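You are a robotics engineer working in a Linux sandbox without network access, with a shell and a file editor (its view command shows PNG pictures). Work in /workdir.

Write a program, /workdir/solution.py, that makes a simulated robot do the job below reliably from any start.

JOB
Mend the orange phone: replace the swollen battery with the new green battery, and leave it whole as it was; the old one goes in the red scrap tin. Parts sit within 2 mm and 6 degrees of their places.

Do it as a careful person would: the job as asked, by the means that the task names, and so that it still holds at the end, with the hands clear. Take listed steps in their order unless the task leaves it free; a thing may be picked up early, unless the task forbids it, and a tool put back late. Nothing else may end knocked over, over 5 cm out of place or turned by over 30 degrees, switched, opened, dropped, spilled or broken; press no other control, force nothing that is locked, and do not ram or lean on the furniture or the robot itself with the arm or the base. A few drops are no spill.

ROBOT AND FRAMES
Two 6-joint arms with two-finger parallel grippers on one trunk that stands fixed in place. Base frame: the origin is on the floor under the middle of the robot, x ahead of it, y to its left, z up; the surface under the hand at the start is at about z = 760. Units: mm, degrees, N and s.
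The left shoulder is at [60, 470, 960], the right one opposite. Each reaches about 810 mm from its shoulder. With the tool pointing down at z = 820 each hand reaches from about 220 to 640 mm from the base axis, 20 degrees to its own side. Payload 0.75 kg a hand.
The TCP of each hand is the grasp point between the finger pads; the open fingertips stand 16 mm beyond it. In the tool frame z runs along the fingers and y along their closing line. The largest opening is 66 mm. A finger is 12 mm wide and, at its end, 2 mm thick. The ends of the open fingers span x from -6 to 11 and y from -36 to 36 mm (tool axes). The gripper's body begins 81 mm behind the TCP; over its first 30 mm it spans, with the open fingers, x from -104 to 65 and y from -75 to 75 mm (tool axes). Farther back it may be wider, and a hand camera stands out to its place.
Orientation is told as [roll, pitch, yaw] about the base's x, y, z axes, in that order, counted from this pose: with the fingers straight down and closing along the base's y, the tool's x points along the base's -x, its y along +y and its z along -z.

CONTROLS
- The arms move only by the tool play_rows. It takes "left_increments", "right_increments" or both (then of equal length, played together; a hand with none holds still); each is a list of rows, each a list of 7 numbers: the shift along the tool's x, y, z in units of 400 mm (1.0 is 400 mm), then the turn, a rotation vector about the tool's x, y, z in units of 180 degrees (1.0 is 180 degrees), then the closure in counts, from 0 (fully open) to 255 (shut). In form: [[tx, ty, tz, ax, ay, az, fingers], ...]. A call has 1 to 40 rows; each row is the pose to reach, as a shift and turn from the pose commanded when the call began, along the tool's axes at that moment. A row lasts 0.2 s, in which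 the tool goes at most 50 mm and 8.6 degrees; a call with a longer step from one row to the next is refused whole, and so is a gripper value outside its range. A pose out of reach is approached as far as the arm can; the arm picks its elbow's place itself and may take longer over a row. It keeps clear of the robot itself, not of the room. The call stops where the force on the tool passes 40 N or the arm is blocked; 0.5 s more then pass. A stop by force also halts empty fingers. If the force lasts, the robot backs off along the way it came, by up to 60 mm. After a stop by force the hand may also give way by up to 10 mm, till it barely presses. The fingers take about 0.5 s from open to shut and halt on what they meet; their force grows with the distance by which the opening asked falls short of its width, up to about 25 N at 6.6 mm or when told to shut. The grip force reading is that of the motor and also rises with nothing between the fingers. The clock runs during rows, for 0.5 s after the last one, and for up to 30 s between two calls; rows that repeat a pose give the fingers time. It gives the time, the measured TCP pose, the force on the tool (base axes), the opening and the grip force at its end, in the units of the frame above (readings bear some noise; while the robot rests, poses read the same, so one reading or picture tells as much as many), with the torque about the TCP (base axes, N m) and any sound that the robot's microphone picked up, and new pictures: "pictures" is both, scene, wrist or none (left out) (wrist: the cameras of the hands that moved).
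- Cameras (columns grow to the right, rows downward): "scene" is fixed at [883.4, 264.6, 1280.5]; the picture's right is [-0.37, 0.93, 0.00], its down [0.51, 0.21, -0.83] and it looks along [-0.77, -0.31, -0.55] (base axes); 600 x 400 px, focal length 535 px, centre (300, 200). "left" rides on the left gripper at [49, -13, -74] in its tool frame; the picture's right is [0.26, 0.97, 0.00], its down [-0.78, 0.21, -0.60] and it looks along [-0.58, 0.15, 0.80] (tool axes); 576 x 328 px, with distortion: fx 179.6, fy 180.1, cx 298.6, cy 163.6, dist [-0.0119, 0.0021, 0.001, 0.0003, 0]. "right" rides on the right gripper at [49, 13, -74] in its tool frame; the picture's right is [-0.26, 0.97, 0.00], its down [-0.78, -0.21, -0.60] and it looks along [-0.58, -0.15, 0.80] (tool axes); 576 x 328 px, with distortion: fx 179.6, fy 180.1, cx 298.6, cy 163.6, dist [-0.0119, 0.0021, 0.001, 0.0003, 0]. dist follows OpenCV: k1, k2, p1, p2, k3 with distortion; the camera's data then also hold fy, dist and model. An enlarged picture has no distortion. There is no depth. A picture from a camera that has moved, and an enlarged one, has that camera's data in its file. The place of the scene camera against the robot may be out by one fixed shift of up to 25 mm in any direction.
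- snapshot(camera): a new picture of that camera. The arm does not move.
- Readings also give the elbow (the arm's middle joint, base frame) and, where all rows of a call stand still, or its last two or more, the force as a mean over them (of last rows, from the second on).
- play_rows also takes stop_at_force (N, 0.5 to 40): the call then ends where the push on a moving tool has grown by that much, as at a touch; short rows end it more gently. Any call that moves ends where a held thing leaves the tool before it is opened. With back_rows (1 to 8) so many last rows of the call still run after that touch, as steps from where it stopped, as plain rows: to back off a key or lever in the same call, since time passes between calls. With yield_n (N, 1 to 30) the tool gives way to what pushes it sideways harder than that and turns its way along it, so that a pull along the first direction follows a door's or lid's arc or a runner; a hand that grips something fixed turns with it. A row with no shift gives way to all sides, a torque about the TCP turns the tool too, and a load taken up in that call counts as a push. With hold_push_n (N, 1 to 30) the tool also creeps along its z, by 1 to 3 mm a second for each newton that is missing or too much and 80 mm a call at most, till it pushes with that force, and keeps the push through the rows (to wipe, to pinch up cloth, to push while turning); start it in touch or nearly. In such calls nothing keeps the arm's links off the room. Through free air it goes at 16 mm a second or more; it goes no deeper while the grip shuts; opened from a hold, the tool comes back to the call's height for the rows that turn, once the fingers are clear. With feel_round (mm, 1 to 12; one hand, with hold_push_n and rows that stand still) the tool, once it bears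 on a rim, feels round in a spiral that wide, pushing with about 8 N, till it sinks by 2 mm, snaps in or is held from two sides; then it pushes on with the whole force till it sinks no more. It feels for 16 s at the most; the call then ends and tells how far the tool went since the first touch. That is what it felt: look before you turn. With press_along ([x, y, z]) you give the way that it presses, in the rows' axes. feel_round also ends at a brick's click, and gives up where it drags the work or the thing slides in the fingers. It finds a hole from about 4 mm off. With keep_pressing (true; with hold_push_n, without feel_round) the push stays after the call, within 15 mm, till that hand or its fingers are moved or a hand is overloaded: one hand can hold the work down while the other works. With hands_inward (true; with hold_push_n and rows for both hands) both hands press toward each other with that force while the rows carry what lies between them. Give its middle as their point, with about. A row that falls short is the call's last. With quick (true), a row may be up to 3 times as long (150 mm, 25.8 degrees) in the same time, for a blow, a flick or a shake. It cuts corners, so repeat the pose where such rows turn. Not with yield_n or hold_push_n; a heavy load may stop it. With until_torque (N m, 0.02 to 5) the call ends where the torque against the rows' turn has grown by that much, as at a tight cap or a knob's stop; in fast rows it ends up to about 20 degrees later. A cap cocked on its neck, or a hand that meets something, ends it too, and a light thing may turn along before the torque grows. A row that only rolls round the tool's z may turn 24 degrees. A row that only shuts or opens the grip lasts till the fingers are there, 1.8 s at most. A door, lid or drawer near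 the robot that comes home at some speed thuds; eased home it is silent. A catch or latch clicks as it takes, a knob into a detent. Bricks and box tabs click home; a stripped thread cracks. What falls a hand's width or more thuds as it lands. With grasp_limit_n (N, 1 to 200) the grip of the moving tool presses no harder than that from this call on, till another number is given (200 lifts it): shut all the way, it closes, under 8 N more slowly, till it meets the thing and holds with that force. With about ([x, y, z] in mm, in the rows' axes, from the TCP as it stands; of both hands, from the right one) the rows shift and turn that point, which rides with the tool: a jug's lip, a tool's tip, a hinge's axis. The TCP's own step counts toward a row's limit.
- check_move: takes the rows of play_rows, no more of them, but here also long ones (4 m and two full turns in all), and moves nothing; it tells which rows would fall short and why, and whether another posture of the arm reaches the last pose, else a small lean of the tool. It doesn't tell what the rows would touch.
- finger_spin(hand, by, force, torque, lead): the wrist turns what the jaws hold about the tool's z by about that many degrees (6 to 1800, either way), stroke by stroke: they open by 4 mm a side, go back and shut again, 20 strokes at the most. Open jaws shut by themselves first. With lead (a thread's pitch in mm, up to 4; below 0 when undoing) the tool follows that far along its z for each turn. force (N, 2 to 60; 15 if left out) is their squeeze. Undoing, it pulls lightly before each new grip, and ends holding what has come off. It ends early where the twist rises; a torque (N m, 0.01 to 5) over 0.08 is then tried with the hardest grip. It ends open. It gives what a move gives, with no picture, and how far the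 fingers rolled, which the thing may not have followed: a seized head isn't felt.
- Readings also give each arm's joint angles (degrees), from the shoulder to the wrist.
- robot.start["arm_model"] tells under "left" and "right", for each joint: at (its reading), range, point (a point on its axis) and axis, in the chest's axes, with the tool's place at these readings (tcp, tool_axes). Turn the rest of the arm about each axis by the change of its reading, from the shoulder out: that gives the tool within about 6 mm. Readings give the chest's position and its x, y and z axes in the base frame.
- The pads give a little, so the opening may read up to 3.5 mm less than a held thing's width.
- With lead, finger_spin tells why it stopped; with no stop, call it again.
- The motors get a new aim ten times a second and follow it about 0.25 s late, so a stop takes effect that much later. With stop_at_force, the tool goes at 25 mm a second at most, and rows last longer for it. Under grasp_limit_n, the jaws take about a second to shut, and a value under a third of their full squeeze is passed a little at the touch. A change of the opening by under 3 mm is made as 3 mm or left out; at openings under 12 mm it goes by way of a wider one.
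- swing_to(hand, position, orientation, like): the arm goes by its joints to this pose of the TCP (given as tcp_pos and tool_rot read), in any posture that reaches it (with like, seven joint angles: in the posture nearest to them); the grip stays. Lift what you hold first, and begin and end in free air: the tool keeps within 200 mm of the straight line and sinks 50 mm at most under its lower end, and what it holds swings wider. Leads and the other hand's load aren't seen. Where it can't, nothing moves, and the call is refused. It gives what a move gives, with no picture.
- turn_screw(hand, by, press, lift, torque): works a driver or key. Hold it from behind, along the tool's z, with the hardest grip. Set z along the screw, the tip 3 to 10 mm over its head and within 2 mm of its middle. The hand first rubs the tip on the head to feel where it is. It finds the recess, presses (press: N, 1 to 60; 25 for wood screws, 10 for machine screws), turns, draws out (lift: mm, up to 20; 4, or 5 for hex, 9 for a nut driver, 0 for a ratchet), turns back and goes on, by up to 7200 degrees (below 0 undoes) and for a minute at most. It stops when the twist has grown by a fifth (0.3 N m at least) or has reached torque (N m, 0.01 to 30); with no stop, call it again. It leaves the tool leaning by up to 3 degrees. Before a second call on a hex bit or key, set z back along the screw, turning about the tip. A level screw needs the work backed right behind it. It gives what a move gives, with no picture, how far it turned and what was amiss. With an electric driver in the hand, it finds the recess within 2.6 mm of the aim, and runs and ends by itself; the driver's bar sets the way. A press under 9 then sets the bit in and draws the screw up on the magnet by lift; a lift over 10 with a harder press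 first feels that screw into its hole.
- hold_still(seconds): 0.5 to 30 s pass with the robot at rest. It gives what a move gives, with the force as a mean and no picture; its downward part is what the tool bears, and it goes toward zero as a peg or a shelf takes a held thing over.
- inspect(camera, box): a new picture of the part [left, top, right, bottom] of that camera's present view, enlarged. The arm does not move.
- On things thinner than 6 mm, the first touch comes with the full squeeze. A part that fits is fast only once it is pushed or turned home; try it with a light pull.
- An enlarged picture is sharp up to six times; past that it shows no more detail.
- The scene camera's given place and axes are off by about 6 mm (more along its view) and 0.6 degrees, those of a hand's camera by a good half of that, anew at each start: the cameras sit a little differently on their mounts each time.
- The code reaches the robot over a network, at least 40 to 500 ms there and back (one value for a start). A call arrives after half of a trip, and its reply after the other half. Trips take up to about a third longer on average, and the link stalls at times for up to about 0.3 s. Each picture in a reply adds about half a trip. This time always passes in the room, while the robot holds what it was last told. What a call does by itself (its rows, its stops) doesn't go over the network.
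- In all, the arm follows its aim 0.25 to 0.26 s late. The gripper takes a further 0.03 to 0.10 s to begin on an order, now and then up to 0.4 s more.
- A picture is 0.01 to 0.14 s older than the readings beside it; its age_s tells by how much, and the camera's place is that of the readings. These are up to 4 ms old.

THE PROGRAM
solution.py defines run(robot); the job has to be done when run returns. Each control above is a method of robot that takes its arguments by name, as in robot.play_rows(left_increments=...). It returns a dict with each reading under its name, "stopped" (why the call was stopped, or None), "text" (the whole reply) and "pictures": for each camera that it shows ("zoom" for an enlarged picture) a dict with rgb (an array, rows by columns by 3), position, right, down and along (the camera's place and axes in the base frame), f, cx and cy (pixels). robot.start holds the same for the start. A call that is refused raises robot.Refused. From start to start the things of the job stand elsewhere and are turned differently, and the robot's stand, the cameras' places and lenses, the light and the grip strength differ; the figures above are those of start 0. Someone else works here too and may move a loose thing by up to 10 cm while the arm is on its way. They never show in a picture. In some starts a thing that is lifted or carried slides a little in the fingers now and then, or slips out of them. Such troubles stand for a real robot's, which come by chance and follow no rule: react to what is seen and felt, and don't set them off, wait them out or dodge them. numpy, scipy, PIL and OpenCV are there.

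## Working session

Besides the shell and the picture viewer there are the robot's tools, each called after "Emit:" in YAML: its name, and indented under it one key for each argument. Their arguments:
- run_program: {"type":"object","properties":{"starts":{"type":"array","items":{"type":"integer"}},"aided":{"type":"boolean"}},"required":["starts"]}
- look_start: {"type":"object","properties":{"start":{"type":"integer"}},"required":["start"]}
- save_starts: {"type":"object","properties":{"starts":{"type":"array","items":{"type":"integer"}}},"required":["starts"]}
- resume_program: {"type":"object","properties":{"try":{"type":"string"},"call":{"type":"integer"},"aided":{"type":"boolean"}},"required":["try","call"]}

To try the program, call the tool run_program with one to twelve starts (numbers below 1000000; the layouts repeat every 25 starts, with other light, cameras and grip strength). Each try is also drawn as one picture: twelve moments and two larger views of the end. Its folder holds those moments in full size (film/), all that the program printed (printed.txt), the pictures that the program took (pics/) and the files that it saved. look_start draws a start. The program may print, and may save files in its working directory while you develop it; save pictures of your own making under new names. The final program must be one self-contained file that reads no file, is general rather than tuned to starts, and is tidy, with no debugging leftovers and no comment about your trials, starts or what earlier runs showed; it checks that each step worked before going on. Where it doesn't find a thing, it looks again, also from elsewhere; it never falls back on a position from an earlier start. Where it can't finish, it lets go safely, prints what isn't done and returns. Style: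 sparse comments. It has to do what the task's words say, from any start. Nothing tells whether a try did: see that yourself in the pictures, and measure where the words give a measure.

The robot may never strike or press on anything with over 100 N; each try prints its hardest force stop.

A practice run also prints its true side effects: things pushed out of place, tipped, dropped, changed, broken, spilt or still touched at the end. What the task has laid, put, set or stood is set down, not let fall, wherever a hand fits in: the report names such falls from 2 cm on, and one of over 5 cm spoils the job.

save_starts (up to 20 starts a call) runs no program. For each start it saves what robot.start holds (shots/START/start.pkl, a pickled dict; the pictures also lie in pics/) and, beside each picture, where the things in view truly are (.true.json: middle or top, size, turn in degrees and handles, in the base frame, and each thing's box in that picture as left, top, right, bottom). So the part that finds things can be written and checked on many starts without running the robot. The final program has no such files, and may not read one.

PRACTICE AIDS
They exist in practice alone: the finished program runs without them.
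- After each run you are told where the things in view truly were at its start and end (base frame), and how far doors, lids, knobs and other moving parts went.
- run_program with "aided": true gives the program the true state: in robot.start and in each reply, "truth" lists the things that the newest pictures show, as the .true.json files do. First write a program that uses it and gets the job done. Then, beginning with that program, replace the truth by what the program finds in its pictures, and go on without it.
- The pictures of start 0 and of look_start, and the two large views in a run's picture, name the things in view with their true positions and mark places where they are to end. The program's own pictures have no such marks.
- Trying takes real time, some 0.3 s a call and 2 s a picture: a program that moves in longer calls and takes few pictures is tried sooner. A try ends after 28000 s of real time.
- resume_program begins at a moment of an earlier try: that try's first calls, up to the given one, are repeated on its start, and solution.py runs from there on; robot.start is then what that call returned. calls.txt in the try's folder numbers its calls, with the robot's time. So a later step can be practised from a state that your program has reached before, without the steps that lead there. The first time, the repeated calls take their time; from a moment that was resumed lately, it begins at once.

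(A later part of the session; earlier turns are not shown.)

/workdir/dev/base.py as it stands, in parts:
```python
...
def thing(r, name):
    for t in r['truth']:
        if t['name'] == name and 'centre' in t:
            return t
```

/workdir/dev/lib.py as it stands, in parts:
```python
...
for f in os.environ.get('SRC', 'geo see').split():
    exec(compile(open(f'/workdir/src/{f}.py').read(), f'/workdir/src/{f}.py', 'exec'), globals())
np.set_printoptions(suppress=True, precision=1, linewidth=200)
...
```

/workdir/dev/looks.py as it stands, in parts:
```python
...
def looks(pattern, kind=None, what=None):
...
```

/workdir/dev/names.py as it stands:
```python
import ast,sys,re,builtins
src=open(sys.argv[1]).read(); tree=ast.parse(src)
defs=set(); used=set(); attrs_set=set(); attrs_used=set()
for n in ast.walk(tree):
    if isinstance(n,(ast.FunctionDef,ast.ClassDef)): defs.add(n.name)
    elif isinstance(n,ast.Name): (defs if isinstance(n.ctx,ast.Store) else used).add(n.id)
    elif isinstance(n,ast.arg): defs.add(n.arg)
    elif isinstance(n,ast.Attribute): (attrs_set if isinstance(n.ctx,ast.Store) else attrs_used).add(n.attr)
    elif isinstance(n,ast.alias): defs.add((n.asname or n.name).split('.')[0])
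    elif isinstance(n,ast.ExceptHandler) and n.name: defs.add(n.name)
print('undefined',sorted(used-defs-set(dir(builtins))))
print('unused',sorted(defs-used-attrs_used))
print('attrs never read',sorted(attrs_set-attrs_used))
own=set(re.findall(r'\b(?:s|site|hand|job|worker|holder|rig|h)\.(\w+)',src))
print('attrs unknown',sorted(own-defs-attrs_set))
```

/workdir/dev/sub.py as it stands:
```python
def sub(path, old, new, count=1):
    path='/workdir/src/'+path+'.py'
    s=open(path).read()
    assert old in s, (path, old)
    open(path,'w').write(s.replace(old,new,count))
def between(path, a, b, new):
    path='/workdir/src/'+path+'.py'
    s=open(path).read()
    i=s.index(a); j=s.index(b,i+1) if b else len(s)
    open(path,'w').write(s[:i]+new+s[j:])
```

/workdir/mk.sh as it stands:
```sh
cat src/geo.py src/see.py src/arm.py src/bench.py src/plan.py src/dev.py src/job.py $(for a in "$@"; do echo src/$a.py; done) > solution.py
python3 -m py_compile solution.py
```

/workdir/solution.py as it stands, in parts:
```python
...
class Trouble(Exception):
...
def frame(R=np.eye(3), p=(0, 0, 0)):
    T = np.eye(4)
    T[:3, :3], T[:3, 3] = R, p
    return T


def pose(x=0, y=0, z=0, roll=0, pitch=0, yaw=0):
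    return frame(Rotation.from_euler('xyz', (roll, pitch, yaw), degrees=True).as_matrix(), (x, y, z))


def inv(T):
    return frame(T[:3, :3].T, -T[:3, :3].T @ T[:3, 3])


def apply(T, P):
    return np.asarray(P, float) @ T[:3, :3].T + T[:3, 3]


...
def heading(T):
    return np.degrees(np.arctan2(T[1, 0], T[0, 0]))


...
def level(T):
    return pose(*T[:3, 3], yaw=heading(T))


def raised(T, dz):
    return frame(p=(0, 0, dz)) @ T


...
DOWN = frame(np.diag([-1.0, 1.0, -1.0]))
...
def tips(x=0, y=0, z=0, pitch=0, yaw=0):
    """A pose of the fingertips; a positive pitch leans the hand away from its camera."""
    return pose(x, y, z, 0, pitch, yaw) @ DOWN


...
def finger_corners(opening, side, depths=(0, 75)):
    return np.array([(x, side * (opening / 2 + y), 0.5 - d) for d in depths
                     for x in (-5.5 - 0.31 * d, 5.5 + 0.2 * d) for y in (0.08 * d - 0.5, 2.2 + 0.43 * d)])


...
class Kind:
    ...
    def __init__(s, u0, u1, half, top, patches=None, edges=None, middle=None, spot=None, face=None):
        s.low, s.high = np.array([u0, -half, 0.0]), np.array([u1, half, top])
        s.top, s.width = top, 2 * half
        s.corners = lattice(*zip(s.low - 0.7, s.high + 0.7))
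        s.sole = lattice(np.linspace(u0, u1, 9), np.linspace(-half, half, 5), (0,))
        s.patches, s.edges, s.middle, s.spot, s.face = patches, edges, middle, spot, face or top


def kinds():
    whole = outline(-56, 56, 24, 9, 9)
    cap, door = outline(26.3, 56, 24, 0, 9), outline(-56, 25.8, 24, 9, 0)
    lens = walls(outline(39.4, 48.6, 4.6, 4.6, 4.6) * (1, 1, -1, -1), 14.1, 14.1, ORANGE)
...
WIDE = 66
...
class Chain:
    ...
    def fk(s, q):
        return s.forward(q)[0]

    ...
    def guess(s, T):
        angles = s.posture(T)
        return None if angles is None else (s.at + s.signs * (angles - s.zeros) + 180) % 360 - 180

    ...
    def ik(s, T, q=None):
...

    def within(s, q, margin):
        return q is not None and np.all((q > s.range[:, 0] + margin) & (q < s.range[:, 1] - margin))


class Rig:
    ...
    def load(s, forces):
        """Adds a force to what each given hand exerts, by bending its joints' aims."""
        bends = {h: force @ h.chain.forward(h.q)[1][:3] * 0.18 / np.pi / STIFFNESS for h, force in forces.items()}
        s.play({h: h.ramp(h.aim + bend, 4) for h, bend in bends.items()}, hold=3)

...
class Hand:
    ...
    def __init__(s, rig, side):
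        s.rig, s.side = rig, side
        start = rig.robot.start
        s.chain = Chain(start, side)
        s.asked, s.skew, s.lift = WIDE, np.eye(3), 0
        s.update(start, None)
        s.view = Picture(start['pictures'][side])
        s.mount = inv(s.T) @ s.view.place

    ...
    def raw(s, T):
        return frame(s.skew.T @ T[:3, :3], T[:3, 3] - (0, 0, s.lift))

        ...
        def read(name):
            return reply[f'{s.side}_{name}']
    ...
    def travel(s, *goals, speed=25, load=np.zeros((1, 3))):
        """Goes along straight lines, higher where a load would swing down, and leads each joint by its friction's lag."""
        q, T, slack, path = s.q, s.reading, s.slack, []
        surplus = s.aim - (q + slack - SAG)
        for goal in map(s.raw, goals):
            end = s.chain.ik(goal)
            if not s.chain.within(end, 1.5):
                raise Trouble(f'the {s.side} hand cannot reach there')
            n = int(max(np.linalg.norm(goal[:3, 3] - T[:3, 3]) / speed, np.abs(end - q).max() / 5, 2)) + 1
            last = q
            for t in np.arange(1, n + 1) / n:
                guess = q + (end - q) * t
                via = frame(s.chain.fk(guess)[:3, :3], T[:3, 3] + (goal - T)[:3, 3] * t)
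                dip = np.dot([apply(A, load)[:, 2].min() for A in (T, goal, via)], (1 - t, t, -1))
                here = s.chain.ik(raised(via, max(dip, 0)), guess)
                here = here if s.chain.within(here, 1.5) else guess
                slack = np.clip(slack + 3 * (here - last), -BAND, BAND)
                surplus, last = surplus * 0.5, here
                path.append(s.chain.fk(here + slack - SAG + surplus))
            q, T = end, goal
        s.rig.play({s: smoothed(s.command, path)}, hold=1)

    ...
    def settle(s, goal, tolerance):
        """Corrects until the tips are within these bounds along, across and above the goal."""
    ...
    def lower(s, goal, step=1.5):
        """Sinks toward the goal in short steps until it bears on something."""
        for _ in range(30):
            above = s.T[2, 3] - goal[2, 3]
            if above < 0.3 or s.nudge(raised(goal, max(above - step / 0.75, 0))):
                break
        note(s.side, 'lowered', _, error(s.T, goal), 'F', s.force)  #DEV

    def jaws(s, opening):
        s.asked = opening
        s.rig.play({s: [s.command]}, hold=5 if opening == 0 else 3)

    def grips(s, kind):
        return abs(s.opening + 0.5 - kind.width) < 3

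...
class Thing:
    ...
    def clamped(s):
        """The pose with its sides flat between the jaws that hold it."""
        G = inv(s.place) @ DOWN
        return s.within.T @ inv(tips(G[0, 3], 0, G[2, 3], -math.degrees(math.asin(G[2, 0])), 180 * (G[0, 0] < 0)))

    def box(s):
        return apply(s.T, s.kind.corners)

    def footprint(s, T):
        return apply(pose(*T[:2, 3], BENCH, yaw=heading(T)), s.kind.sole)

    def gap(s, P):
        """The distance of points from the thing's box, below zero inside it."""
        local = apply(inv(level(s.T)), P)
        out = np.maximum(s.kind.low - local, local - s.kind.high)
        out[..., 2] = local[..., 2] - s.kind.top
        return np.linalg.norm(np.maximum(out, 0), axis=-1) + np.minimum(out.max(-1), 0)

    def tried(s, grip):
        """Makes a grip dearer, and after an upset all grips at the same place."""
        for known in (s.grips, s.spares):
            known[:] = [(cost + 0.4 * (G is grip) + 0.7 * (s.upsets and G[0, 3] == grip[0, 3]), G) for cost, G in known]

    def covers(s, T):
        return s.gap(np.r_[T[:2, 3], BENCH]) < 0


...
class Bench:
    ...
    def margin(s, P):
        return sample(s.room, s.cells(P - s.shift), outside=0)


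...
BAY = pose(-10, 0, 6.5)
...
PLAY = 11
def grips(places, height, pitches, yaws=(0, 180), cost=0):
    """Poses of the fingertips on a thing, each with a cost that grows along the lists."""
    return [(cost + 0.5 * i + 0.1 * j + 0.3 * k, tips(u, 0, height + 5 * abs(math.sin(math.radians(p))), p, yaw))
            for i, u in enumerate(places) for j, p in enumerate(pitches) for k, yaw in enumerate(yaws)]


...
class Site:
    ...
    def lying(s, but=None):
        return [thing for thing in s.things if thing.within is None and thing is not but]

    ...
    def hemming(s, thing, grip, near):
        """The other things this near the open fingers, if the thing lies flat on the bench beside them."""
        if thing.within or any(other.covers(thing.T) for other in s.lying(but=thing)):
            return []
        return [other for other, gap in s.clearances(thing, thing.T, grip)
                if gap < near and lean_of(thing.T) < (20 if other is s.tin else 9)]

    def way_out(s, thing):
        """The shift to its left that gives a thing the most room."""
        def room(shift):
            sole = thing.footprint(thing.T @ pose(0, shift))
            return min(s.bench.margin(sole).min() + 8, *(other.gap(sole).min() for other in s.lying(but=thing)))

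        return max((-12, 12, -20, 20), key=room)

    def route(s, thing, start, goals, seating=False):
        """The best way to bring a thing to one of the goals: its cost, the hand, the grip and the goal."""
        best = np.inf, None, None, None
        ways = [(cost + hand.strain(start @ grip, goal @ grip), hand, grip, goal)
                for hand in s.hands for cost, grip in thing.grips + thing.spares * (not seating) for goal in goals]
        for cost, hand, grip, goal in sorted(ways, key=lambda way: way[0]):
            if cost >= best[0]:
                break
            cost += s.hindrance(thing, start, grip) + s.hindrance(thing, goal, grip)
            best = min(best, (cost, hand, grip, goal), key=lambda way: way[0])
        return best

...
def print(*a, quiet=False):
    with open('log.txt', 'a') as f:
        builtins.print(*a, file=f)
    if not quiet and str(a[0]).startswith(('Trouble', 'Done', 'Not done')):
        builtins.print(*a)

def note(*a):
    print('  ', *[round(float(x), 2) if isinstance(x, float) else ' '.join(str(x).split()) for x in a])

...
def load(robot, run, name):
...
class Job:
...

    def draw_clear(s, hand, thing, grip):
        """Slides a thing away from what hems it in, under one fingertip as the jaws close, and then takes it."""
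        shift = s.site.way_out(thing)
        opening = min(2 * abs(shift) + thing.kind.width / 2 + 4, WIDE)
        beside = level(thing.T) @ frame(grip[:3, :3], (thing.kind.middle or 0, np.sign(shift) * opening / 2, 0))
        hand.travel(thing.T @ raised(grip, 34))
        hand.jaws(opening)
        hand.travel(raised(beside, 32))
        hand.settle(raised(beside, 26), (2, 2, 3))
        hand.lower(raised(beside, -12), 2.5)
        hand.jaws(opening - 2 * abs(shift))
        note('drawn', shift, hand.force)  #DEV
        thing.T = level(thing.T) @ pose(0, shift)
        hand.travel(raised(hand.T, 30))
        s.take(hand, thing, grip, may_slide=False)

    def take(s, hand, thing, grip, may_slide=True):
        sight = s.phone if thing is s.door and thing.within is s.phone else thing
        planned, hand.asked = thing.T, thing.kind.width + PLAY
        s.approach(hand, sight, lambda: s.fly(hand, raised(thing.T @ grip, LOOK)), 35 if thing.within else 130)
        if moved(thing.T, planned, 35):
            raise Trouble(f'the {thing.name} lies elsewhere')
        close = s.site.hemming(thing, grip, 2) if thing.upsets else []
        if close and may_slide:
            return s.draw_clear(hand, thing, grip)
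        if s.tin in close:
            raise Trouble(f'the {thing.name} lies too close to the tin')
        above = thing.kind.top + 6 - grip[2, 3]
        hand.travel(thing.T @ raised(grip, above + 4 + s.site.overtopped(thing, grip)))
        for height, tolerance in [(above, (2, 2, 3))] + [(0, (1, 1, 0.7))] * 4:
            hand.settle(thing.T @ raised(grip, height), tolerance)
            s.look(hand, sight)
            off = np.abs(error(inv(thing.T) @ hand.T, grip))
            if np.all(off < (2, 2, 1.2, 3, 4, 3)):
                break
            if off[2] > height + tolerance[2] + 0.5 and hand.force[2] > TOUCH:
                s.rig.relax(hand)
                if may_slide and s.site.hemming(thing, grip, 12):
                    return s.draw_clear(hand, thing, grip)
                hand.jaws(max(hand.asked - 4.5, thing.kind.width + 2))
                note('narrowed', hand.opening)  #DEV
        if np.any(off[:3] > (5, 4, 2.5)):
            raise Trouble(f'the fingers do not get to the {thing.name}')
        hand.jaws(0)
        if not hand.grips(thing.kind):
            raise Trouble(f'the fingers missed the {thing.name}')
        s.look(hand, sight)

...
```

Emit:
run_program:
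  starts: [113,119,138,139,140,141]
  aided: true

```text
start 113: the program ran to its end; ended at 671 s after 430 calls; force stops 0; side effects: none; picture: runs/057_start113/film.png
truly, at the start (base frame, mm): orange phone middle [416.0, 51.0, 767.0], turned -75.0 degrees; new green battery middle [458.0, -59.0, 779.0], turned -68.0 degrees; orange battery door middle [401.0, 47.0, 772.0], turned -75.0 degrees; red scrap tin top [452.0, 196.0, 764.0], turned 21.0 degrees; red scrap tin middle [452.0, 196.0, 771.0], turned 21.0 degrees; battery rest middle [458.0, -59.0, 768.0], turned -68.0 degrees; star screwdriver middle [612.0, -102.0, 765.0], turned 1.0 degrees; flat screwdriver middle [612.0, -74.0, 765.0], turned 4.0 degrees; cross-head screwdriver middle [612.0, -130.0, 765.0], turned -2.0 degrees; scrap tray middle [610.0, 210.0, 775.0], turned -87.0 degrees; scrap circuit board middle [607.0, 267.0, 765.0], turned -87.0 degrees; scrap circuit board middle [610.0, 211.0, 765.0], turned -87.0 degrees; scrap circuit board middle [613.0, 155.0, 765.0], turned -87.0 degrees; plastic pry tool middle [610.0, -35.0, 762.0], turned 2.0 degrees; cleaning brush middle [620.0, -195.0, 768.0], turned 0.0 degrees; small steel dish middle [650.0, -275.0, 774.0], turned -90.0 degrees
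truly, at the end (base frame, mm): orange phone middle [418.0, 48.0, 767.0], turned -75.0 degrees; orange battery door middle [403.0, 44.0, 772.0], turned -75.0 degrees; swollen battery middle [454.0, 199.0, 767.0], turned -162.0 degrees; red scrap tin top [452.0, 196.0, 764.0], turned 21.0 degrees; red scrap tin middle [452.0, 196.0, 771.0], turned 21.0 degrees; battery rest middle [458.0, -59.0, 768.0], turned -68.0 degrees; scrap tray middle [610.0, 210.0, 775.0], turned -87.0 degrees; scrap circuit board middle [610.0, 211.0, 765.0], turned -87.0 degrees; scrap circuit board middle [607.0, 267.0, 765.0], turned -87.0 degrees; cross-head screwdriver middle [612.0, -130.0, 765.0], turned -2.0 degrees; cleaning brush middle [620.0, -195.0, 768.0], turned 0.0 degrees; scrap circuit board middle [613.0, 155.0, 765.0], turned -87.0 degrees; star screwdriver middle [612.0, -102.0, 765.0], turned 1.0 degrees; flat screwdriver middle [612.0, -74.0, 765.0], turned 4.0 degrees; small steel dish middle [650.0, -275.0, 774.0], turned -90.0 degrees; plastic pry tool middle [610.0, -35.0, 762.0], turned 2.0 degrees
truly, parts that move: kitchen scale tare button slides from 0 (shut) to 2 (open) mm: -0 at the start, -0 to -0 on the way, -0 at the end
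Trouble: injected drop of the door
Trouble: the door lies elsewhere
Trouble: injected drop of the swollen battery
Trouble: injected drop of the swollen battery
Trouble: injected drop of the new battery
Trouble: injected drop of the new battery
Done.

start 119: the program ran to its end; ended at 782 s after 598 calls; force stops 0; side effects: none; picture: runs/057_start119/film.png
truly, at the start (base frame, mm): orange phone middle [437.0, 65.0, 767.0], turned -109.0 degrees; new green battery middle [431.0, -64.0, 779.0], turned -97.0 degrees; orange battery door middle [423.0, 70.0, 772.0], turned -109.0 degrees; red scrap tin top [424.0, 198.0, 764.0], turned -81.0 degrees; battery rest middle [431.0, -64.0, 768.0], turned -97.0 degrees; red scrap tin middle [424.0, 198.0, 771.0], turned -81.0 degrees; flat screwdriver middle [612.0, -74.0, 765.0], turned 4.0 degrees; star screwdriver middle [612.0, -102.0, 765.0], turned 1.0 degrees; cross-head screwdriver middle [612.0, -130.0, 765.0], turned -2.0 degrees; plastic pry tool middle [610.0, -35.0, 762.0], turned 2.0 degrees; cleaning brush middle [620.0, -195.0, 768.0], turned 0.0 degrees; scrap circuit board middle [607.0, 267.0, 765.0], turned -87.0 degrees; scrap tray middle [610.0, 210.0, 775.0], turned -87.0 degrees; scrap circuit board middle [610.0, 211.0, 765.0], turned -87.0 degrees; scrap circuit board middle [613.0, 155.0, 765.0], turned -87.0 degrees; small steel dish middle [650.0, -275.0, 774.0], turned -90.0 degrees
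truly, at the end (base frame, mm): orange phone middle [329.0, 6.0, 767.0], turned 176.0 degrees; new green battery middle [423.0, -14.0, 763.0], turned -99.0 degrees; orange battery door middle [443.0, 43.0, 762.0], turned 172.0 degrees; swollen battery middle [424.0, 199.0, 767.0], turned 159.0 degrees; red scrap tin top [423.0, 198.0, 764.0], turned -82.0 degrees; battery rest middle [434.0, -68.0, 768.0], turned -95.0 degrees; flat screwdriver middle [612.0, -74.0, 765.0], turned 4.0 degrees; plastic pry tool middle [610.0, -35.0, 762.0], turned 2.0 degrees; star screwdriver middle [612.0, -102.0, 765.0], turned 1.0 degrees; cross-head screwdriver middle [612.0, -130.0, 765.0], turned -2.0 degrees; red scrap tin middle [423.0, 198.0, 771.0], turned -82.0 degrees; scrap circuit board middle [613.0, 155.0, 765.0], turned -87.0 degrees; cleaning brush middle [620.0, -195.0, 768.0], turned 0.0 degrees; scrap tray middle [610.0, 210.0, 775.0], turned -87.0 degrees; scrap circuit board middle [610.0, 211.0, 765.0], turned -87.0 degrees; small steel dish middle [650.0, -275.0, 774.0], turned -90.0 degrees
truly, parts that move: kitchen scale tare button slides from 0 (shut) to 2 (open) mm: -0 at the start, -0 to -0 on the way, -0 at the end; multimeter dial turns from 0 (shut) to 100 (open) degrees: 0 at the start, 0 to 0 on the way, 0 at the end
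Trouble: injected drop of the phone
Trouble: injected drop of the swollen battery
Trouble: injected drop of the new battery
Trouble: injected drop of the new battery
Trouble: the new battery is not where it was
Trouble: the fingers do not get to the new battery
Trouble: the fingers do not get to the new battery
Trouble: the fingers do not get to the new battery
Trouble: the fingers do not get to the new battery
Trouble: the fingers do not get to the new battery
Trouble: the fingers do not get to the new battery
Trouble: the fingers do not get to the new battery
Trouble: the left hand cannot reach there
Trouble: the left hand cannot reach there
Trouble: the left hand cannot reach there
Trouble: the left hand cannot reach there
Trouble: the left hand cannot reach there
Trouble: the left hand cannot reach there
Trouble: the left hand cannot reach there
Trouble: the left hand cannot reach there
Trouble: the left hand cannot reach there
Trouble: the left hand cannot reach there
Trouble: the left hand cannot reach there
Trouble: the left hand cannot reach there
Trouble: the left hand cannot reach there
Trouble: the left hand cannot reach there
Not done: fit the new battery, refit the door, put the phone back

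start 138: the program ran to its end; ended at 664 s after 465 calls; force stops 0; side effects: none; picture: runs/057_start138/film.png
truly, at the start (base frame, mm): orange phone middle [416.0, 51.0, 767.0], turned -75.0 degrees; new green battery middle [458.0, -59.0, 779.0], turned -68.0 degrees; orange battery door middle [401.0, 47.0, 772.0], turned -75.0 degrees; red scrap tin top [452.0, 196.0, 764.0], turned 21.0 degrees; red scrap tin middle [452.0, 196.0, 771.0], turned 21.0 degrees; battery rest middle [458.0, -59.0, 768.0], turned -68.0 degrees; scrap circuit board middle [607.0, 267.0, 765.0], turned -87.0 degrees; scrap tray middle [610.0, 210.0, 775.0], turned -87.0 degrees; scrap circuit board middle [610.0, 211.0, 765.0], turned -87.0 degrees; scrap circuit board middle [613.0, 155.0, 765.0], turned -87.0 degrees; star screwdriver middle [612.0, -102.0, 765.0], turned 1.0 degrees; flat screwdriver middle [612.0, -74.0, 765.0], turned 4.0 degrees; cross-head screwdriver middle [612.0, -130.0, 765.0], turned -2.0 degrees; plastic pry tool middle [610.0, -35.0, 762.0], turned 2.0 degrees; cleaning brush middle [620.0, -195.0, 768.0], turned 0.0 degrees; small steel dish middle [650.0, -275.0, 774.0], turned -90.0 degrees
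truly, at the end (base frame, mm): orange phone middle [418.0, 47.0, 767.0], turned -76.0 degrees; orange battery door middle [403.0, 43.0, 772.0], turned -75.0 degrees; swollen battery middle [455.0, 196.0, 767.0], turned -158.0 degrees; red scrap tin top [452.0, 196.0, 764.0], turned 21.0 degrees; red scrap tin middle [452.0, 196.0, 771.0], turned 21.0 degrees; battery rest middle [458.0, -59.0, 768.0], turned -69.0 degrees; scrap tray middle [610.0, 210.0, 775.0], turned -87.0 degrees; scrap circuit board middle [610.0, 211.0, 765.0], turned -87.0 degrees; scrap circuit board middle [607.0, 267.0, 765.0], turned -87.0 degrees; scrap circuit board middle [613.0, 155.0, 765.0], turned -87.0 degrees; cleaning brush middle [620.0, -195.0, 768.0], turned 0.0 degrees; cross-head screwdriver middle [612.0, -130.0, 765.0], turned -2.0 degrees; black test lead plug middle [595.0, -474.0, 797.0], turned -90.0 degrees; star screwdriver middle [612.0, -102.0, 765.0], turned 1.0 degrees; small steel dish middle [650.0, -275.0, 774.0], turned -90.0 degrees; flat screwdriver middle [612.0, -74.0, 765.0], turned 4.0 degrees
truly, parts that move: kitchen scale tare button slides from 0 (shut) to 2 (open) mm: -0 at the start, -0 to -0 on the way, -0 at the end
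Trouble: injected drop of the swollen battery
Trouble: injected drop of the new battery
Trouble: injected drop of the new battery
Trouble: injected drop of the door
Trouble: injected drop of the door
Trouble: injected drop of the phone
Done.

start 139: the program ran to its end; ended at 850 s after 638 calls; force stops 0; side effects: none; picture: runs/057_start139/film.png
truly, at the start (base frame, mm): orange phone middle [395.0, 55.0, 767.0], turned -80.0 degrees; new green battery middle [382.0, -97.0, 779.0], turned -101.0 degrees; orange battery door middle [380.0, 52.0, 772.0], turned -80.0 degrees; red scrap tin top [461.0, 210.0, 764.0], turned -101.0 degrees; red scrap tin middle [461.0, 210.0, 771.0], turned -101.0 degrees; battery rest middle [382.0, -97.0, 768.0], turned -101.0 degrees; scrap tray middle [610.0, 210.0, 775.0], turned -87.0 degrees; scrap circuit board middle [610.0, 211.0, 765.0], turned -87.0 degrees; scrap circuit board middle [607.0, 267.0, 765.0], turned -87.0 degrees; scrap circuit board middle [613.0, 155.0, 765.0], turned -87.0 degrees; plastic pry tool middle [610.0, -35.0, 762.0], turned 2.0 degrees; star screwdriver middle [612.0, -102.0, 765.0], turned 1.0 degrees; flat screwdriver middle [612.0, -74.0, 765.0], turned 4.0 degrees; cross-head screwdriver middle [612.0, -130.0, 765.0], turned -2.0 degrees
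truly, at the end (base frame, mm): orange phone middle [396.0, 55.0, 767.0], turned -80.0 degrees; orange battery door middle [381.0, 53.0, 772.0], turned -80.0 degrees; swollen battery middle [459.0, 212.0, 767.0], turned -161.0 degrees; red scrap tin top [461.0, 210.0, 764.0], turned -101.0 degrees; red scrap tin middle [461.0, 210.0, 771.0], turned -101.0 degrees; battery rest middle [382.0, -97.0, 768.0], turned -101.0 degrees; scrap circuit board middle [607.0, 267.0, 765.0], turned -87.0 degrees; scrap tray middle [610.0, 210.0, 775.0], turned -87.0 degrees; scrap circuit board middle [610.0, 211.0, 765.0], turned -87.0 degrees; cleaning brush middle [620.0, -195.0, 768.0], turned 0.0 degrees; cross-head screwdriver middle [612.0, -130.0, 765.0], turned -2.0 degrees; scrap circuit board middle [613.0, 155.0, 765.0], turned -87.0 degrees; star screwdriver middle [612.0, -102.0, 765.0], turned 1.0 degrees; black test lead plug middle [595.0, -474.0, 797.0], turned -90.0 degrees; small steel dish middle [650.0, -275.0, 774.0], turned -90.0 degrees; flat screwdriver middle [612.0, -74.0, 765.0], turned 4.0 degrees
truly, parts that move: kitchen scale tare button slides from 0 (shut) to 2 (open) mm: -0 at the start, -0 to -0 on the way, -0 at the end
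Trouble: injected drop of the door
Trouble: injected drop of the door
Trouble: injected drop of the swollen battery
Trouble: injected drop of the swollen battery
Trouble: injected drop of the new battery
Trouble: injected drop of the new battery
Trouble: the new battery lies elsewhere
Trouble: injected drop of the door
Trouble: injected drop of the door
Trouble: injected drop of the phone
Done.

start 140: the program ran to its end; ended at 887 s after 557 calls; force stops 0; side effects: none; picture: runs/057_start140/film.png
truly, at the start (base frame, mm): orange phone middle [348.0, 165.0, 767.0], turned -75.0 degrees; new green battery middle [305.0, 15.0, 779.0], turned -112.0 degrees; orange battery door middle [334.0, 161.0, 772.0], turned -75.0 degrees; red scrap tin top [388.0, 311.0, 764.0], turned -89.0 degrees; battery rest middle [305.0, 15.0, 768.0], turned -112.0 degrees; red scrap tin middle [388.0, 311.0, 771.0], turned -89.0 degrees; flat screwdriver middle [562.0, -24.0, 765.0], turned 4.0 degrees; star screwdriver middle [562.0, -52.0, 765.0], turned 1.0 degrees; plastic pry tool middle [560.0, 15.0, 762.0], turned 2.0 degrees; cross-head screwdriver middle [562.0, -80.0, 765.0], turned -2.0 degrees; scrap circuit board middle [557.0, 317.0, 765.0], turned -87.0 degrees; scrap tray middle [560.0, 260.0, 775.0], turned -87.0 degrees; scrap circuit board middle [560.0, 261.0, 765.0], turned -87.0 degrees; scrap circuit board middle [563.0, 205.0, 765.0], turned -87.0 degrees; cleaning brush middle [570.0, -145.0, 768.0], turned 0.0 degrees
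truly, at the end (base frame, mm): orange phone middle [348.0, 169.0, 767.0], turned -74.0 degrees; orange battery door middle [334.0, 165.0, 772.0], turned -74.0 degrees; swollen battery middle [391.0, 311.0, 767.0], turned -179.0 degrees; red scrap tin top [388.0, 311.0, 764.0], turned -89.0 degrees; red scrap tin middle [388.0, 311.0, 771.0], turned -89.0 degrees; scrap circuit board middle [557.0, 317.0, 765.0], turned -87.0 degrees; scrap tray middle [560.0, 260.0, 775.0], turned -87.0 degrees; scrap circuit board middle [560.0, 261.0, 765.0], turned -87.0 degrees; black test lead plug middle [545.0, -424.0, 797.0], turned -90.0 degrees; scrap circuit board middle [563.0, 205.0, 765.0], turned -87.0 degrees; battery rest middle [304.0, 12.0, 768.0], turned -111.0 degrees; red test lead plug middle [545.0, -456.0, 797.0], turned -90.0 degrees; cleaning brush middle [570.0, -145.0, 768.0], turned 0.0 degrees; small steel dish middle [600.0, -225.0, 774.0], turned -90.0 degrees; black test lead middle [610.0, -332.0, 765.0]; cross-head screwdriver middle [562.0, -80.0, 765.0], turned -2.0 degrees
truly, parts that move: multimeter dial turns from 0 (shut) to 100 (open) degrees: 0 at the start, 0 to 0 on the way, 0 at the end; kitchen scale tare button slides from 0 (shut) to 2 (open) mm: -0 at the start, -0 to -0 on the way, -0 at the end
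Trouble: injected drop of the phone
Trouble: injected drop of the door
Trouble: injected drop of the door
Trouble: injected drop of the swollen battery
Trouble: injected drop of the swollen battery
Trouble: injected drop of the new battery
Trouble: injected drop of the new battery
Trouble: the door is not where it was
Trouble: injected drop of the door
Trouble: injected drop of the phone
Done.

start 141: the program ran to its end; ended at 845 s after 605 calls; force stops 0; side effects: none; picture: runs/057_start141/film.png
truly, at the start (base frame, mm): orange phone middle [467.0, 67.0, 767.0], turned -94.0 degrees; new green battery middle [444.0, -80.0, 779.0], turned -80.0 degrees; orange battery door middle [452.0, 68.0, 772.0], turned -94.0 degrees; red scrap tin top [519.0, 204.0, 764.0], turned 116.0 degrees; battery rest middle [444.0, -80.0, 768.0], turned -80.0 degrees; red scrap tin middle [519.0, 204.0, 771.0], turned 116.0 degrees; cross-head screwdriver middle [712.0, -130.0, 765.0], turned -2.0 degrees; star screwdriver middle [712.0, -102.0, 765.0], turned 1.0 degrees; flat screwdriver middle [712.0, -74.0, 765.0], turned 4.0 degrees
truly, at the end (base frame, mm): orange phone middle [469.0, 68.0, 767.0], turned -94.0 degrees; orange battery door middle [454.0, 69.0, 772.0], turned -93.0 degrees; swollen battery middle [516.0, 207.0, 767.0], turned 175.0 degrees; red scrap tin top [520.0, 203.0, 764.0], turned 116.0 degrees; red scrap tin middle [520.0, 203.0, 771.0], turned 116.0 degrees; battery rest middle [444.0, -80.0, 768.0], turned -80.0 degrees
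truly, parts that move: kitchen scale tare button slides from 0 (shut) to 2 (open) mm: -0 at the start, -0 to -0 on the way, -0 at the end
Trouble: injected drop of the phone
Trouble: injected drop of the door
Trouble: injected drop of the door
Trouble: the door lies elsewhere
Trouble: injected drop of the swollen battery
Trouble: injected drop of the swollen battery
Trouble: the new battery is not where it was
Trouble: injected drop of the new battery
Trouble: injected drop of the new battery
Trouble: injected drop of the door
Trouble: injected drop of the door
Done.
```

```bash
cd /workdir && f=runs/057_start119/log.txt; n=$(grep -n "cannot reach" $f | head -1 | cut -d: -f1); sed -n "$((n-12)),$((n+5))p" $f | cut -c1-200; echo ....; n=$(grep -n "DROPPED new" $f | tail -1 | cut -d: -f1); sed -n "$((n+3)),$((n+52))p" $f | grep -v "wide\|at call" | cut -c1-150
```

```text
   left settled 0 [6.4 0.5 6.3] [-0.6 -0.5 -0.3] F [ 1.3 -1.4 13.1]
   #583 left zoom new at [423.3 -13.1 756.1 0.5 -2.3 -6.6] tip [-7.4 1.8 7.8 -0.9 -0.6 -0.6] 0.65
   narrowed 36.3
   left settled 1 [6.7 1.2 6.5] [-0.6 -0.6 -0.3] F [ 0.8 1.7 13.3]
   #588 left zoom new at [422.4 -13.2 757. 0.9 -1.3 -6.1] tip [-6.2 1.6 6.7 -1.1 -1.8 -0.6] 0.67
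   narrowed 36.3
   left settled 1 [7.7 0.5 4.7] [-0.7 -1.1 -0.3] F [ 6.8 -5.9 14.8]
   #593 left zoom new at [422.3 -12.9 757.2 2.2 -1.1 -4.9] tip [-6.1 0.6 5.8 -2. -1.3 -1.3] 0.68
   narrowed 36.3
Trouble: the fingers do not get to the new battery
   at call 595 [('left', array([418.9, -14.9, 767.2]), 36.3, array([-4.3,  5.7,  0.7])), ('right', array([ 301.5, -280.8,  965.1]), 65.9, array([ 1.8,  1.3, -0.1]))]
   truth: phone [329, 6, 767] y266 t0 | new [423, -14, 763] y-9 t0 | door [443, 43, 762] y262 t0 | old [424, 199, 767] y249 t0
Trouble: the left hand cannot reach there
   at call 596 [('left', array([422.4, -15. , 819.1]), 36.3, array([-1. ,  1.2,  0.3])), ('right', array([ 301.5, -280.8,  965.1]), 65.9, array([ 2.1,  1. , -0.2]))]
   truth: phone [329, 6, 767] y266 t0 | new [423, -14, 763] y-9 t0 | door [443, 43, 762] y262 t0 | old [424, 199, 767] y249 t0
Trouble: the left hand cannot reach there
   at call 596 [('left', array([422.4, -15. , 819.1]), 36.3, array([-1. ,  1.2,  0.3])), ('right', array([ 301.5, -280.8,  965.1]), 65.9, array([ 2.1,  1. , -0.2]))]
   truth: phone [329, 6, 767] y266 t0 | new [423, -14, 763] y-9 t0 | door [443, 43, 762] y262 t0 | old [424, 199, 767] y249 t0
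....
   truth: phone [329, 6, 767] y266 t0 | new [421, -13, 763] y-9 t0 | door [429, 55, 762] y265 t0 | old [424, 199, 767] y249 t0
   fetch new battery left [ 0. 0. 3.3 0. -20. 0. ] 6.86
   #272 left zoom new at [422.3 -12.1 753. -0. -2.9 -6.9] tip [ 3.5 -1.4 53.2 0.5 -17. -2.4] 0.54
Trouble: the new battery is not where it was
   truth: phone [329, 6, 767] y266 t0 | new [421, -13, 763] y-9 t0 | door [429, 55, 762] y265 t0 | old [424, 199, 767] y249 t0
   fetch new battery left [ 12. 0. 2.5 0. -10. 0. ] 7.27
   #277 left zoom new at [421. -13. 754.5 -1.8 -3.1 -7.9] tip [15.2 -1. 50.9 2.3 -6.7 -2.5] 0.76
   left settled 2 [-1.2 1.8 -0.5] [0.4 0.2 0.1] F [-3.6 5.7 0.8]
   left lowered 5 [ 0. -0.9 21. -0.1 -0.1 -0. ] F [-0.4 0.4 6.1]
   drawn 12 [-1.5 2. 7.6]
   #293 left zoom new at [422.2 -7.1 756.1 -0.4 -1. -5.8] tip [14.1 5.4 42.3 0.7 -8.8 -1.9] 0.81
   left settled 1 [-1. 1.7 -2.2] [0.7 0.3 0.1] F [ 2.6 -1.9 -0.6]
   #296 left zoom new at [422.3 -7.3 756.5 -1. -1.3 -5.5] tip [10.9 1.8 8.5 1.2 -9.4 -0.4] 0.78
   left settled 1 [ 1. -1.3 4.6] [ 0.1 0. -0.1] F [-0.6 -0.2 10.7]
   #299 left zoom new at [422.5 -8.9 755.8 -0.4 -1.7 -5.4] tip [ 12.8 0.2 7.7 -1. -10.1 0.2] 0.73
   narrowed 40.7
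   left settled 1 [ 2.2 -0.9 5. ] [-0.3 -0.1 -0. ] F [-0.9 2.8 8.2]
   #304 left zoom new at [421.8 -9.7 755.8 -0.1 -1.4 -5.5] tip [ 14.9 0. 7.5 -0.7 -10.7 0.1] 0.71
   narrowed 35.5
   left settled 1 [ 3.7 -0.6 4.9] [-0.3 -0.5 0.1] F [ 0.8 -0.3 13.9]
   #309 left zoom new at [422. -10.1 755.9 -0.1 -1.2 -5.7] tip [ 15.6 -0.2 7.2 -0.4 -10.7 0.2] 0.74
   narrowed 35.5
   left settled 1 [ 4.2 -0.7 5. ] [-0.2 -0.6 0.1] F [ 2.2 -2. 8.6]
   #314 left zoom new at [421.6 -10.5 757.2 -3.3 -1.4 -5.7] tip [ 16.6 -0.5 6.1 3.1 -10.6 -0.5] 0.74
   narrowed 35.5
Trouble: the fingers do not get to the new battery
   truth: phone [329, 6, 767] y266 t0 | new [423, -11, 763] y-8 t0 | door [431, 47, 762] y262 t0 | old [424, 199, 767] y249 t0
   fetch new battery left [-14. 0. 2.5 0. -10. 0. ] 7.75
   #322 left zoom new at [423.4 -9.4 755.5 -0.1 -2.1 -5.7] tip [-12.6 0.3 47.5 -2.8 -9.2 0.5] 0.74
   left settled 1 [-1.3 1.3 -0.9] [ 0.4 0.2 -0.2] F [ 2.2 -2.3 0.3]
   left lowered 6 [-0.4 -1.4 20. -0.2 -0. -0.1] F [-2.8 2.4 10.1]
   drawn 12 [-1.6 1.8 8.2]
   #338 left zoom new at [425.4 -10.5 755.7 0.2 -2.3 -5.6] tip [-14.7 13.5 43.6 0.3 -7.5 -0.2] 0.66
   left settled 1 [ 0.7 -1.7 2.2] [ 0.1 -0.1 -0. ] F [ 1.3 -0.9 1. ]
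   #341 left zoom new at [423.1 -10.2 756.6 -0.3 -1.4 -5.7] tip [-11.1 -2. 12.2 0.6 -11.1 0. ] 0.91
   left settled 0 [ 3. -1.6 7. ] [ 0.5 -1.2 0.2] F [ 0.1 -0.3 13.2]
   #343 left zoom new at [423.8 -10. 756.3 -0.1 -1.4 -5.6] tip [-11.5 -1.8 9.8 -0.6 -10.9 0.2] 0.9
   narrowed 40.7
   left settled 1 [ 3.4 -2.5 7.5] [-0.7 -0.8 -0.1] F [-0.4 -0.1 17.4]
   #348 left zoom new at [423.6 -10.3 756.4 -0.1 -1.4 -5.6] tip [-10.3 -2.3 9.7 -0.7 -10.9 0.2] 0.89
   narrowed 35.5
   left settled 0 [ 4.4 -2.7 5.1] [-0.8 -1. -0.1] F [ 0.5 -0.1 14.6]
   #352 left zoom new at [423.5 -10.4 756.3 -0. -1.4 -5.6] tip [ -9.4 -2.6 7.5 -0.3 -10.7 -0. ] 0.9
```

```bash
cd /workdir && cat > /tmp/r.py <<'EOF'
import sys; sys.path.insert(0,'/workdir')
import solution as S, numpy as np, pickle
class R: start={}; Refused=Exception
robot, job = S.load(R, '057_start119', 'stepfitbattery')
h=job.hands[0]
f=open('/workdir/runs/057_start119/looks.pkl','rb'); L=[]
while True:
    try: L.append(pickle.load(f))
    except EOFError: break
T=[l for l in L if l['side']=='left'][-1]['hand']
print(h.chain.range.T, h.chain.links)
for x,z in ((418.9,767),(418.9,815),(422.4,819),(422.4,830)):
    A=T.copy(); A[:3,3]=(x,-15,z); B=h.raw(A)
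    print(x,z,h.chain.guess(B),h.chain.ik(B), np.linalg.norm(B[:3,:3]@h.chain.wrist+B[:3,3]-h.chain.point[1]))
EOF
python3 /tmp/r.py; tail -6 log.txt; grep -n "hand.travel(raised(hand.T\|raised(T, BENCH" src/job.py; grep -n "grips(\|kind.width" src/{arm,plan,job,bench,x8,x11}.py | cut -c1-150
```

```text
[[-175. -104.    2. -175. -105. -175.]
 [ 175.   70.  178.  175.  126.  175.]] [305.9 300. ]
418.9 767 [52.9 69.5 25.1  0.7 83.9 46.6] [52.9 69.5 25.1  0.7 83.9 46.6] 601.4203483537437
418.9 815 None None 605.3119983943351
422.4 819 None None 607.9061107574796
422.4 830 None None 609.3956411148592
23 W [420.  70. -90.] edge 43 gap 45 roles 0.25 hold r | phone l [0. 0. 0.] 0.2 | new NONE | door [510.  60. -90.] l [ -8.  20. 180.] 0.4 | tin 0.1 home 0 park [[300, 280, 960], [300, -280, 960]] 3s
24 W [370.   0. -90.] edge 97 gap 45 roles 0.40 hold r | phone r [ 0. 10.  0.] 0.5 | new l [0. 0. 0.] 0.3 | door [460.  20. -90.] l [ -8.  20. 180.] 0.4 | tin 0.2 home 0 park [[440, 280, 960], [300, -280, 960]] 4s
 0 W [320.  60. -90.] edge 41 gap 47 roles 0.30 hold r | phone l [0. 0. 0.] 0.1 | new r [ 0. 10.  0.] 1.2 | door [410.  40. -90.] l [ -8.  20. 180.] 0.3 | tin 0.1 home 0 park [[300, 220, 960], [300, -280, 960]] 3s
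 1 W [ 450.   30. -110.] edge 65 gap 35 roles 0.36 hold r | phone l [  0. -10.   0.] 0.8 | new r [ 0. 30.  0.] 1.1 | door [ 370.   20. -110.] l [ -8.  10. 180.] 0.5 | tin 0.1 home 0 park [[230, 220, 960], [300, -280, 960]] 3s
 2 W [ 440.   70. -100.] edge 72 gap 39 roles 0.25 hold r | phone l [0. 0. 0.] 0.5 | new l [0. 0. 0.] 0.2 | door [ 360.  150. -100.] l [ -8.  10. 180.] 0.1 | tin 0.0 home 0 park [[300, 280, 960], [300, -280, 960]] 4s
 3 W [350.  60. -90.] edge 19 gap 18 roles 0.26 hold r | phone r [ 0. 20.  0.] 0.7 | new r [ 0. 10.  0.] 1.5 | door [380. 240. -90.] l [ -8.  10. 180.] 0.3 | tin 0.1 home 0 park [[300, 220, 960], [300, -280, 960]] 2s
125:        way = [raised(T, BENCH + 70 - T[2, 3]) for T in (hand.T, goal) if T[2, 3] < BENCH + 62]
147:        hand.travel(raised(hand.T, 30))
191:            hand.travel(raised(hand.T, BENCH + 55 - hand.T[2, 3]))
322:        hand.travel(raised(hand.T, 45))
328:        hand.travel(raised(hand.T, 12), speed=4)
src/arm.py:244:    def grips(s, kind):
src/arm.py:245:        return abs(s.opening + 0.5 - kind.width) < 3
src/plan.py:9:def grips(places, height, pitches, yaws=(0, 180), cost=0):
src/plan.py:32:        battery = dict(grips=grips((0,), 1.6, pitches), spares=grips((-14, 12), 1.6, pitches, cost=1.2),
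src/plan.py:34:        s.phone = Thing('phone', SHUT, grips=grips((0, 14), 2.5, (0, 10, -10, 20, 30, -20)))
src/plan.py:35:        s.door = Thing('door', DOOR, grips=grips((-8,), 0.7, (10, 20, 0, 30), (180,)),
src/plan.py:36:                       spares=grips((-8, -32, 14), 0.7, pitches, (180, 0), 0.6), seat=pose(z=9), pull=tips(-8, 0, 1.2, 21, 180))
src/plan.py:77:        fingers = [finger_corners(thing.kind.width + PLAY, side, (0, 8, 16, 24, 32)) for side in (-1, 1)]
src/job.py:137:        opening = min(2 * abs(shift) + thing.kind.width / 2 + 4, WIDE)
src/job.py:152:        planned, hand.asked = thing.T, thing.kind.width + PLAY
src/job.py:173:                hand.jaws(max(hand.asked - 4.5, thing.kind.width + 2))
src/job.py:178:        if not hand.grips(thing.kind):
src/job.py:198:            if not hand.grips(thing.kind):
src/job.py:246:            return (worker.T - holder.T)[2, 3] > gap + 10 and holder.grips(s.phone.kind)
src/job.py:256:                if parted() or np.linalg.norm(worker.force) > 31 or not (worker.grips(part.kind) and holder.grips(s.phone.kind)):
src/job.py:259:            if parted() and worker.grips(part.kind) or s.rig.catches < 0 and not worker.grips(part.kind):
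src/job.py:370:                if hand.grips(thing.kind):
src/x8.py:16:        if thing and h.grips(thing.kind) and len(p) > 2 and thing.T[2, 3] > BENCH + 22 and np.linalg.norm((p[-1] - p[0])[:2, 3]) > 25 and
src/x11.py:16:            half = other.kind.width / 2 if turn % 180 == 0 else 55
src/x11.py:18:                T = pose(*other.T[:2, 3], BENCH, yaw=heading(other.T) + turn) @ pose(shift - (thing.kind.middle if thing is s.door else 
```

```bash
cd /workdir && python3 - <<'EOF'
import re
exec(open('/workdir/dev/sub.py').read())
sub('arm', '    def within(s, q, margin):', '''    def nearest(s, T):
        """The joint angles for a pose, or for one close by if it lies just out of reach; else None."""
        chord = apply(T, s.wrist) - s.point[1]
        length = np.linalg.norm(chord)
        q = s.ik(frame(p=-chord / length * np.clip(length + 5 - s.links.sum(), 0, 20)) @ T)
        return np.clip(q, s.range[:, 0] + 2, s.range[:, 1] - 2) if s.within(q, -1) else None

    def within(s, q, margin):''')
sub('arm', '''        for goal in map(s.raw, goals):
            end = s.chain.ik(goal)
            if not s.chain.within(end, 1.5):
                raise Trouble(f'the {s.side} hand cannot reach there')
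''', '''        for end in (s.chain.nearest(s.raw(goal)) for goal in goals):
            if end is None:
                raise Trouble(f'the {s.side} hand cannot reach there')
            goal = s.chain.fk(end)
''')
sub('arm', '''    def grips(s, kind):
        return abs(s.opening + 0.5 - kind.width) < 3''', '''    def holds(s):
        return abs(s.opening + 0.5 - s.span) < 3''')
sub('arm', 's.asked, s.skew, s.lift = WIDE, np.eye(3), 0', 's.asked, s.span, s.skew, s.lift = WIDE, 0, np.eye(3), 0')
sub('see', '''        s.top, s.width = top, 2 * half
''', '''        s.top = top
''')
sub('see', '''patches, edges, middle, spot, face or top
''', '''patches, edges, middle, spot, face or top

    def span(s, grip):
        """The size along the closing line of a grip."""
        return round(np.abs(grip[:3, 1]) @ (s.high - s.low))
''')
between('bench', '        G = inv(s.place) @ DOWN\n', '    def box(s):', '''        G = inv(s.place) @ DOWN
        turn = pose(yaw=90 * round(heading(G) / 90))
        G = inv(turn) @ G
        return s.within.T @ inv(turn @ tips(G[0, 3], 0, G[2, 3], -math.degrees(math.asin(G[2, 0]))))

''')
between('bench', '        for known in (s.grips, s.spares):', '    def covers(', '''        def spot(G):
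            return G[0, 3], s.kind.span(G)

        for known in (s.grips, s.spares):
            known[:] = [(cost + 0.4 * (G is grip) + 0.7 * (s.upsets and spot(G) == spot(grip)), G) for cost, G in known]

''')
sub('plan', '''        battery = dict(grips=grips((0,), 1.6, pitches), spares=grips((-14, 12), 1.6, pitches, cost=1.2),
                       seat=BAY, pull=tips(-2, 0, 1.8, 18, 180))
''', '''        battery = dict(grips=grips((0,), 1.6, pitches), seat=BAY, pull=tips(-2, 0, 1.8, 18, 180),
                       spares=grips((-14, 12), 1.6, pitches, cost=1.2) + grips((0,), 1.6, pitches, (90, -90), 1.5))
''')
sub('plan', 'finger_corners(thing.kind.width + PLAY,', 'finger_corners(thing.kind.span(grip) + PLAY,')
between('plan', '    def way_out(s, thing):', '    def route(', '''    def way_out(s, thing, grip):
        """The shift along the closing line that gives a thing the most room."""
        def room(shift):
            sole = thing.footprint(thing.T @ frame(p=shift * grip[:3, 1]))
            return min(s.bench.margin(sole).min() + 8, *(other.gap(sole).min() for other in s.lying(but=thing))) - abs(shift) / 5

        return max((0, -12, 12, -20, 20), key=room)

''')
between('job', '    def draw_clear(s, hand, thing, grip):', '    def take(', '''    def draw_clear(s, hand, thing, grip, near):
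        """Slides a thing away from what hems it in, under one fingertip as the jaws close. Tells whether it did."""
        shift = s.site.hemming(thing, grip, near) and s.site.way_out(thing, grip)
        if not shift:
            return False
        opening = min(2 * abs(shift) + hand.span / 2 + 4, WIDE)
        beside = level(thing.T) @ frame(grip[:3, :3], (thing.kind.middle or 0, 0, 0)) @ pose(0, np.sign(shift) * opening / 2)
        hand.travel(thing.T @ raised(grip, 34))
        hand.jaws(opening)
        hand.travel(raised(beside, 32))
        hand.settle(raised(beside, 26), (2, 2, 3))
        hand.lower(raised(beside, -12), 2.5)
        hand.jaws(opening - 2 * abs(shift))
        note('drawn', shift, hand.force)  #DEV
        thing.T = level(thing.T) @ frame(p=shift * grip[:3, 1])
        hand.travel(raised(hand.T, 30))
        return True

''')
sub('job', '''        planned, hand.asked = thing.T, thing.kind.width + PLAY
''', '''        planned, hand.span = thing.T, thing.kind.span(grip)
        hand.asked = hand.span + PLAY
''')
between('job', '        close = s.site.hemming(', "            raise Trouble(f'the {thing.name} lies too close", '''        if thing.upsets and may_slide and s.draw_clear(hand, thing, grip, 2):
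            return s.take(hand, thing, grip, may_slide=False)
        if thing.upsets and s.tin in s.site.hemming(thing, grip, 2):
''')
sub('job', '''                if may_slide and s.site.hemming(thing, grip, 12):
                    return s.draw_clear(hand, thing, grip)
                hand.jaws(max(hand.asked - 4.5, thing.kind.width + 2))
''', '''                if may_slide and s.draw_clear(hand, thing, grip, 12):
                    return s.take(hand, thing, grip, may_slide=False)
                hand.jaws(max(hand.asked - 4.5, hand.span + 2))
''')
for f in ('job','x8','x11'):
    p=f'/workdir/src/{f}.py'; t=open(p).read()
    t=re.sub(r'\.grips\((?:s\.phone|thing|part)\.kind\)', '.holds()', t)
    t=t.replace('other.kind.width / 2','other.kind.high[1]').replace('thing.kind.width / 2','thing.kind.high[1]')
    open(p,'w').write(t)
EOF
grep -n "width\|\.grips(" src/{geo,see,arm,bench,plan,job,dev,x8,x11}.py; sh mk.sh x11 && python3 dev/names.py solution.py
```

```text
src/dev.py:3:np.set_printoptions(suppress=True, precision=1, linewidth=200)
undefined []
unused ['__getattr__', '__init__', 'os', 'persistent_id', 'reducer_override', 'true']
attrs never read ['SOL', 'last', 'persistent_load', 'seen']
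attrs unknown []
```

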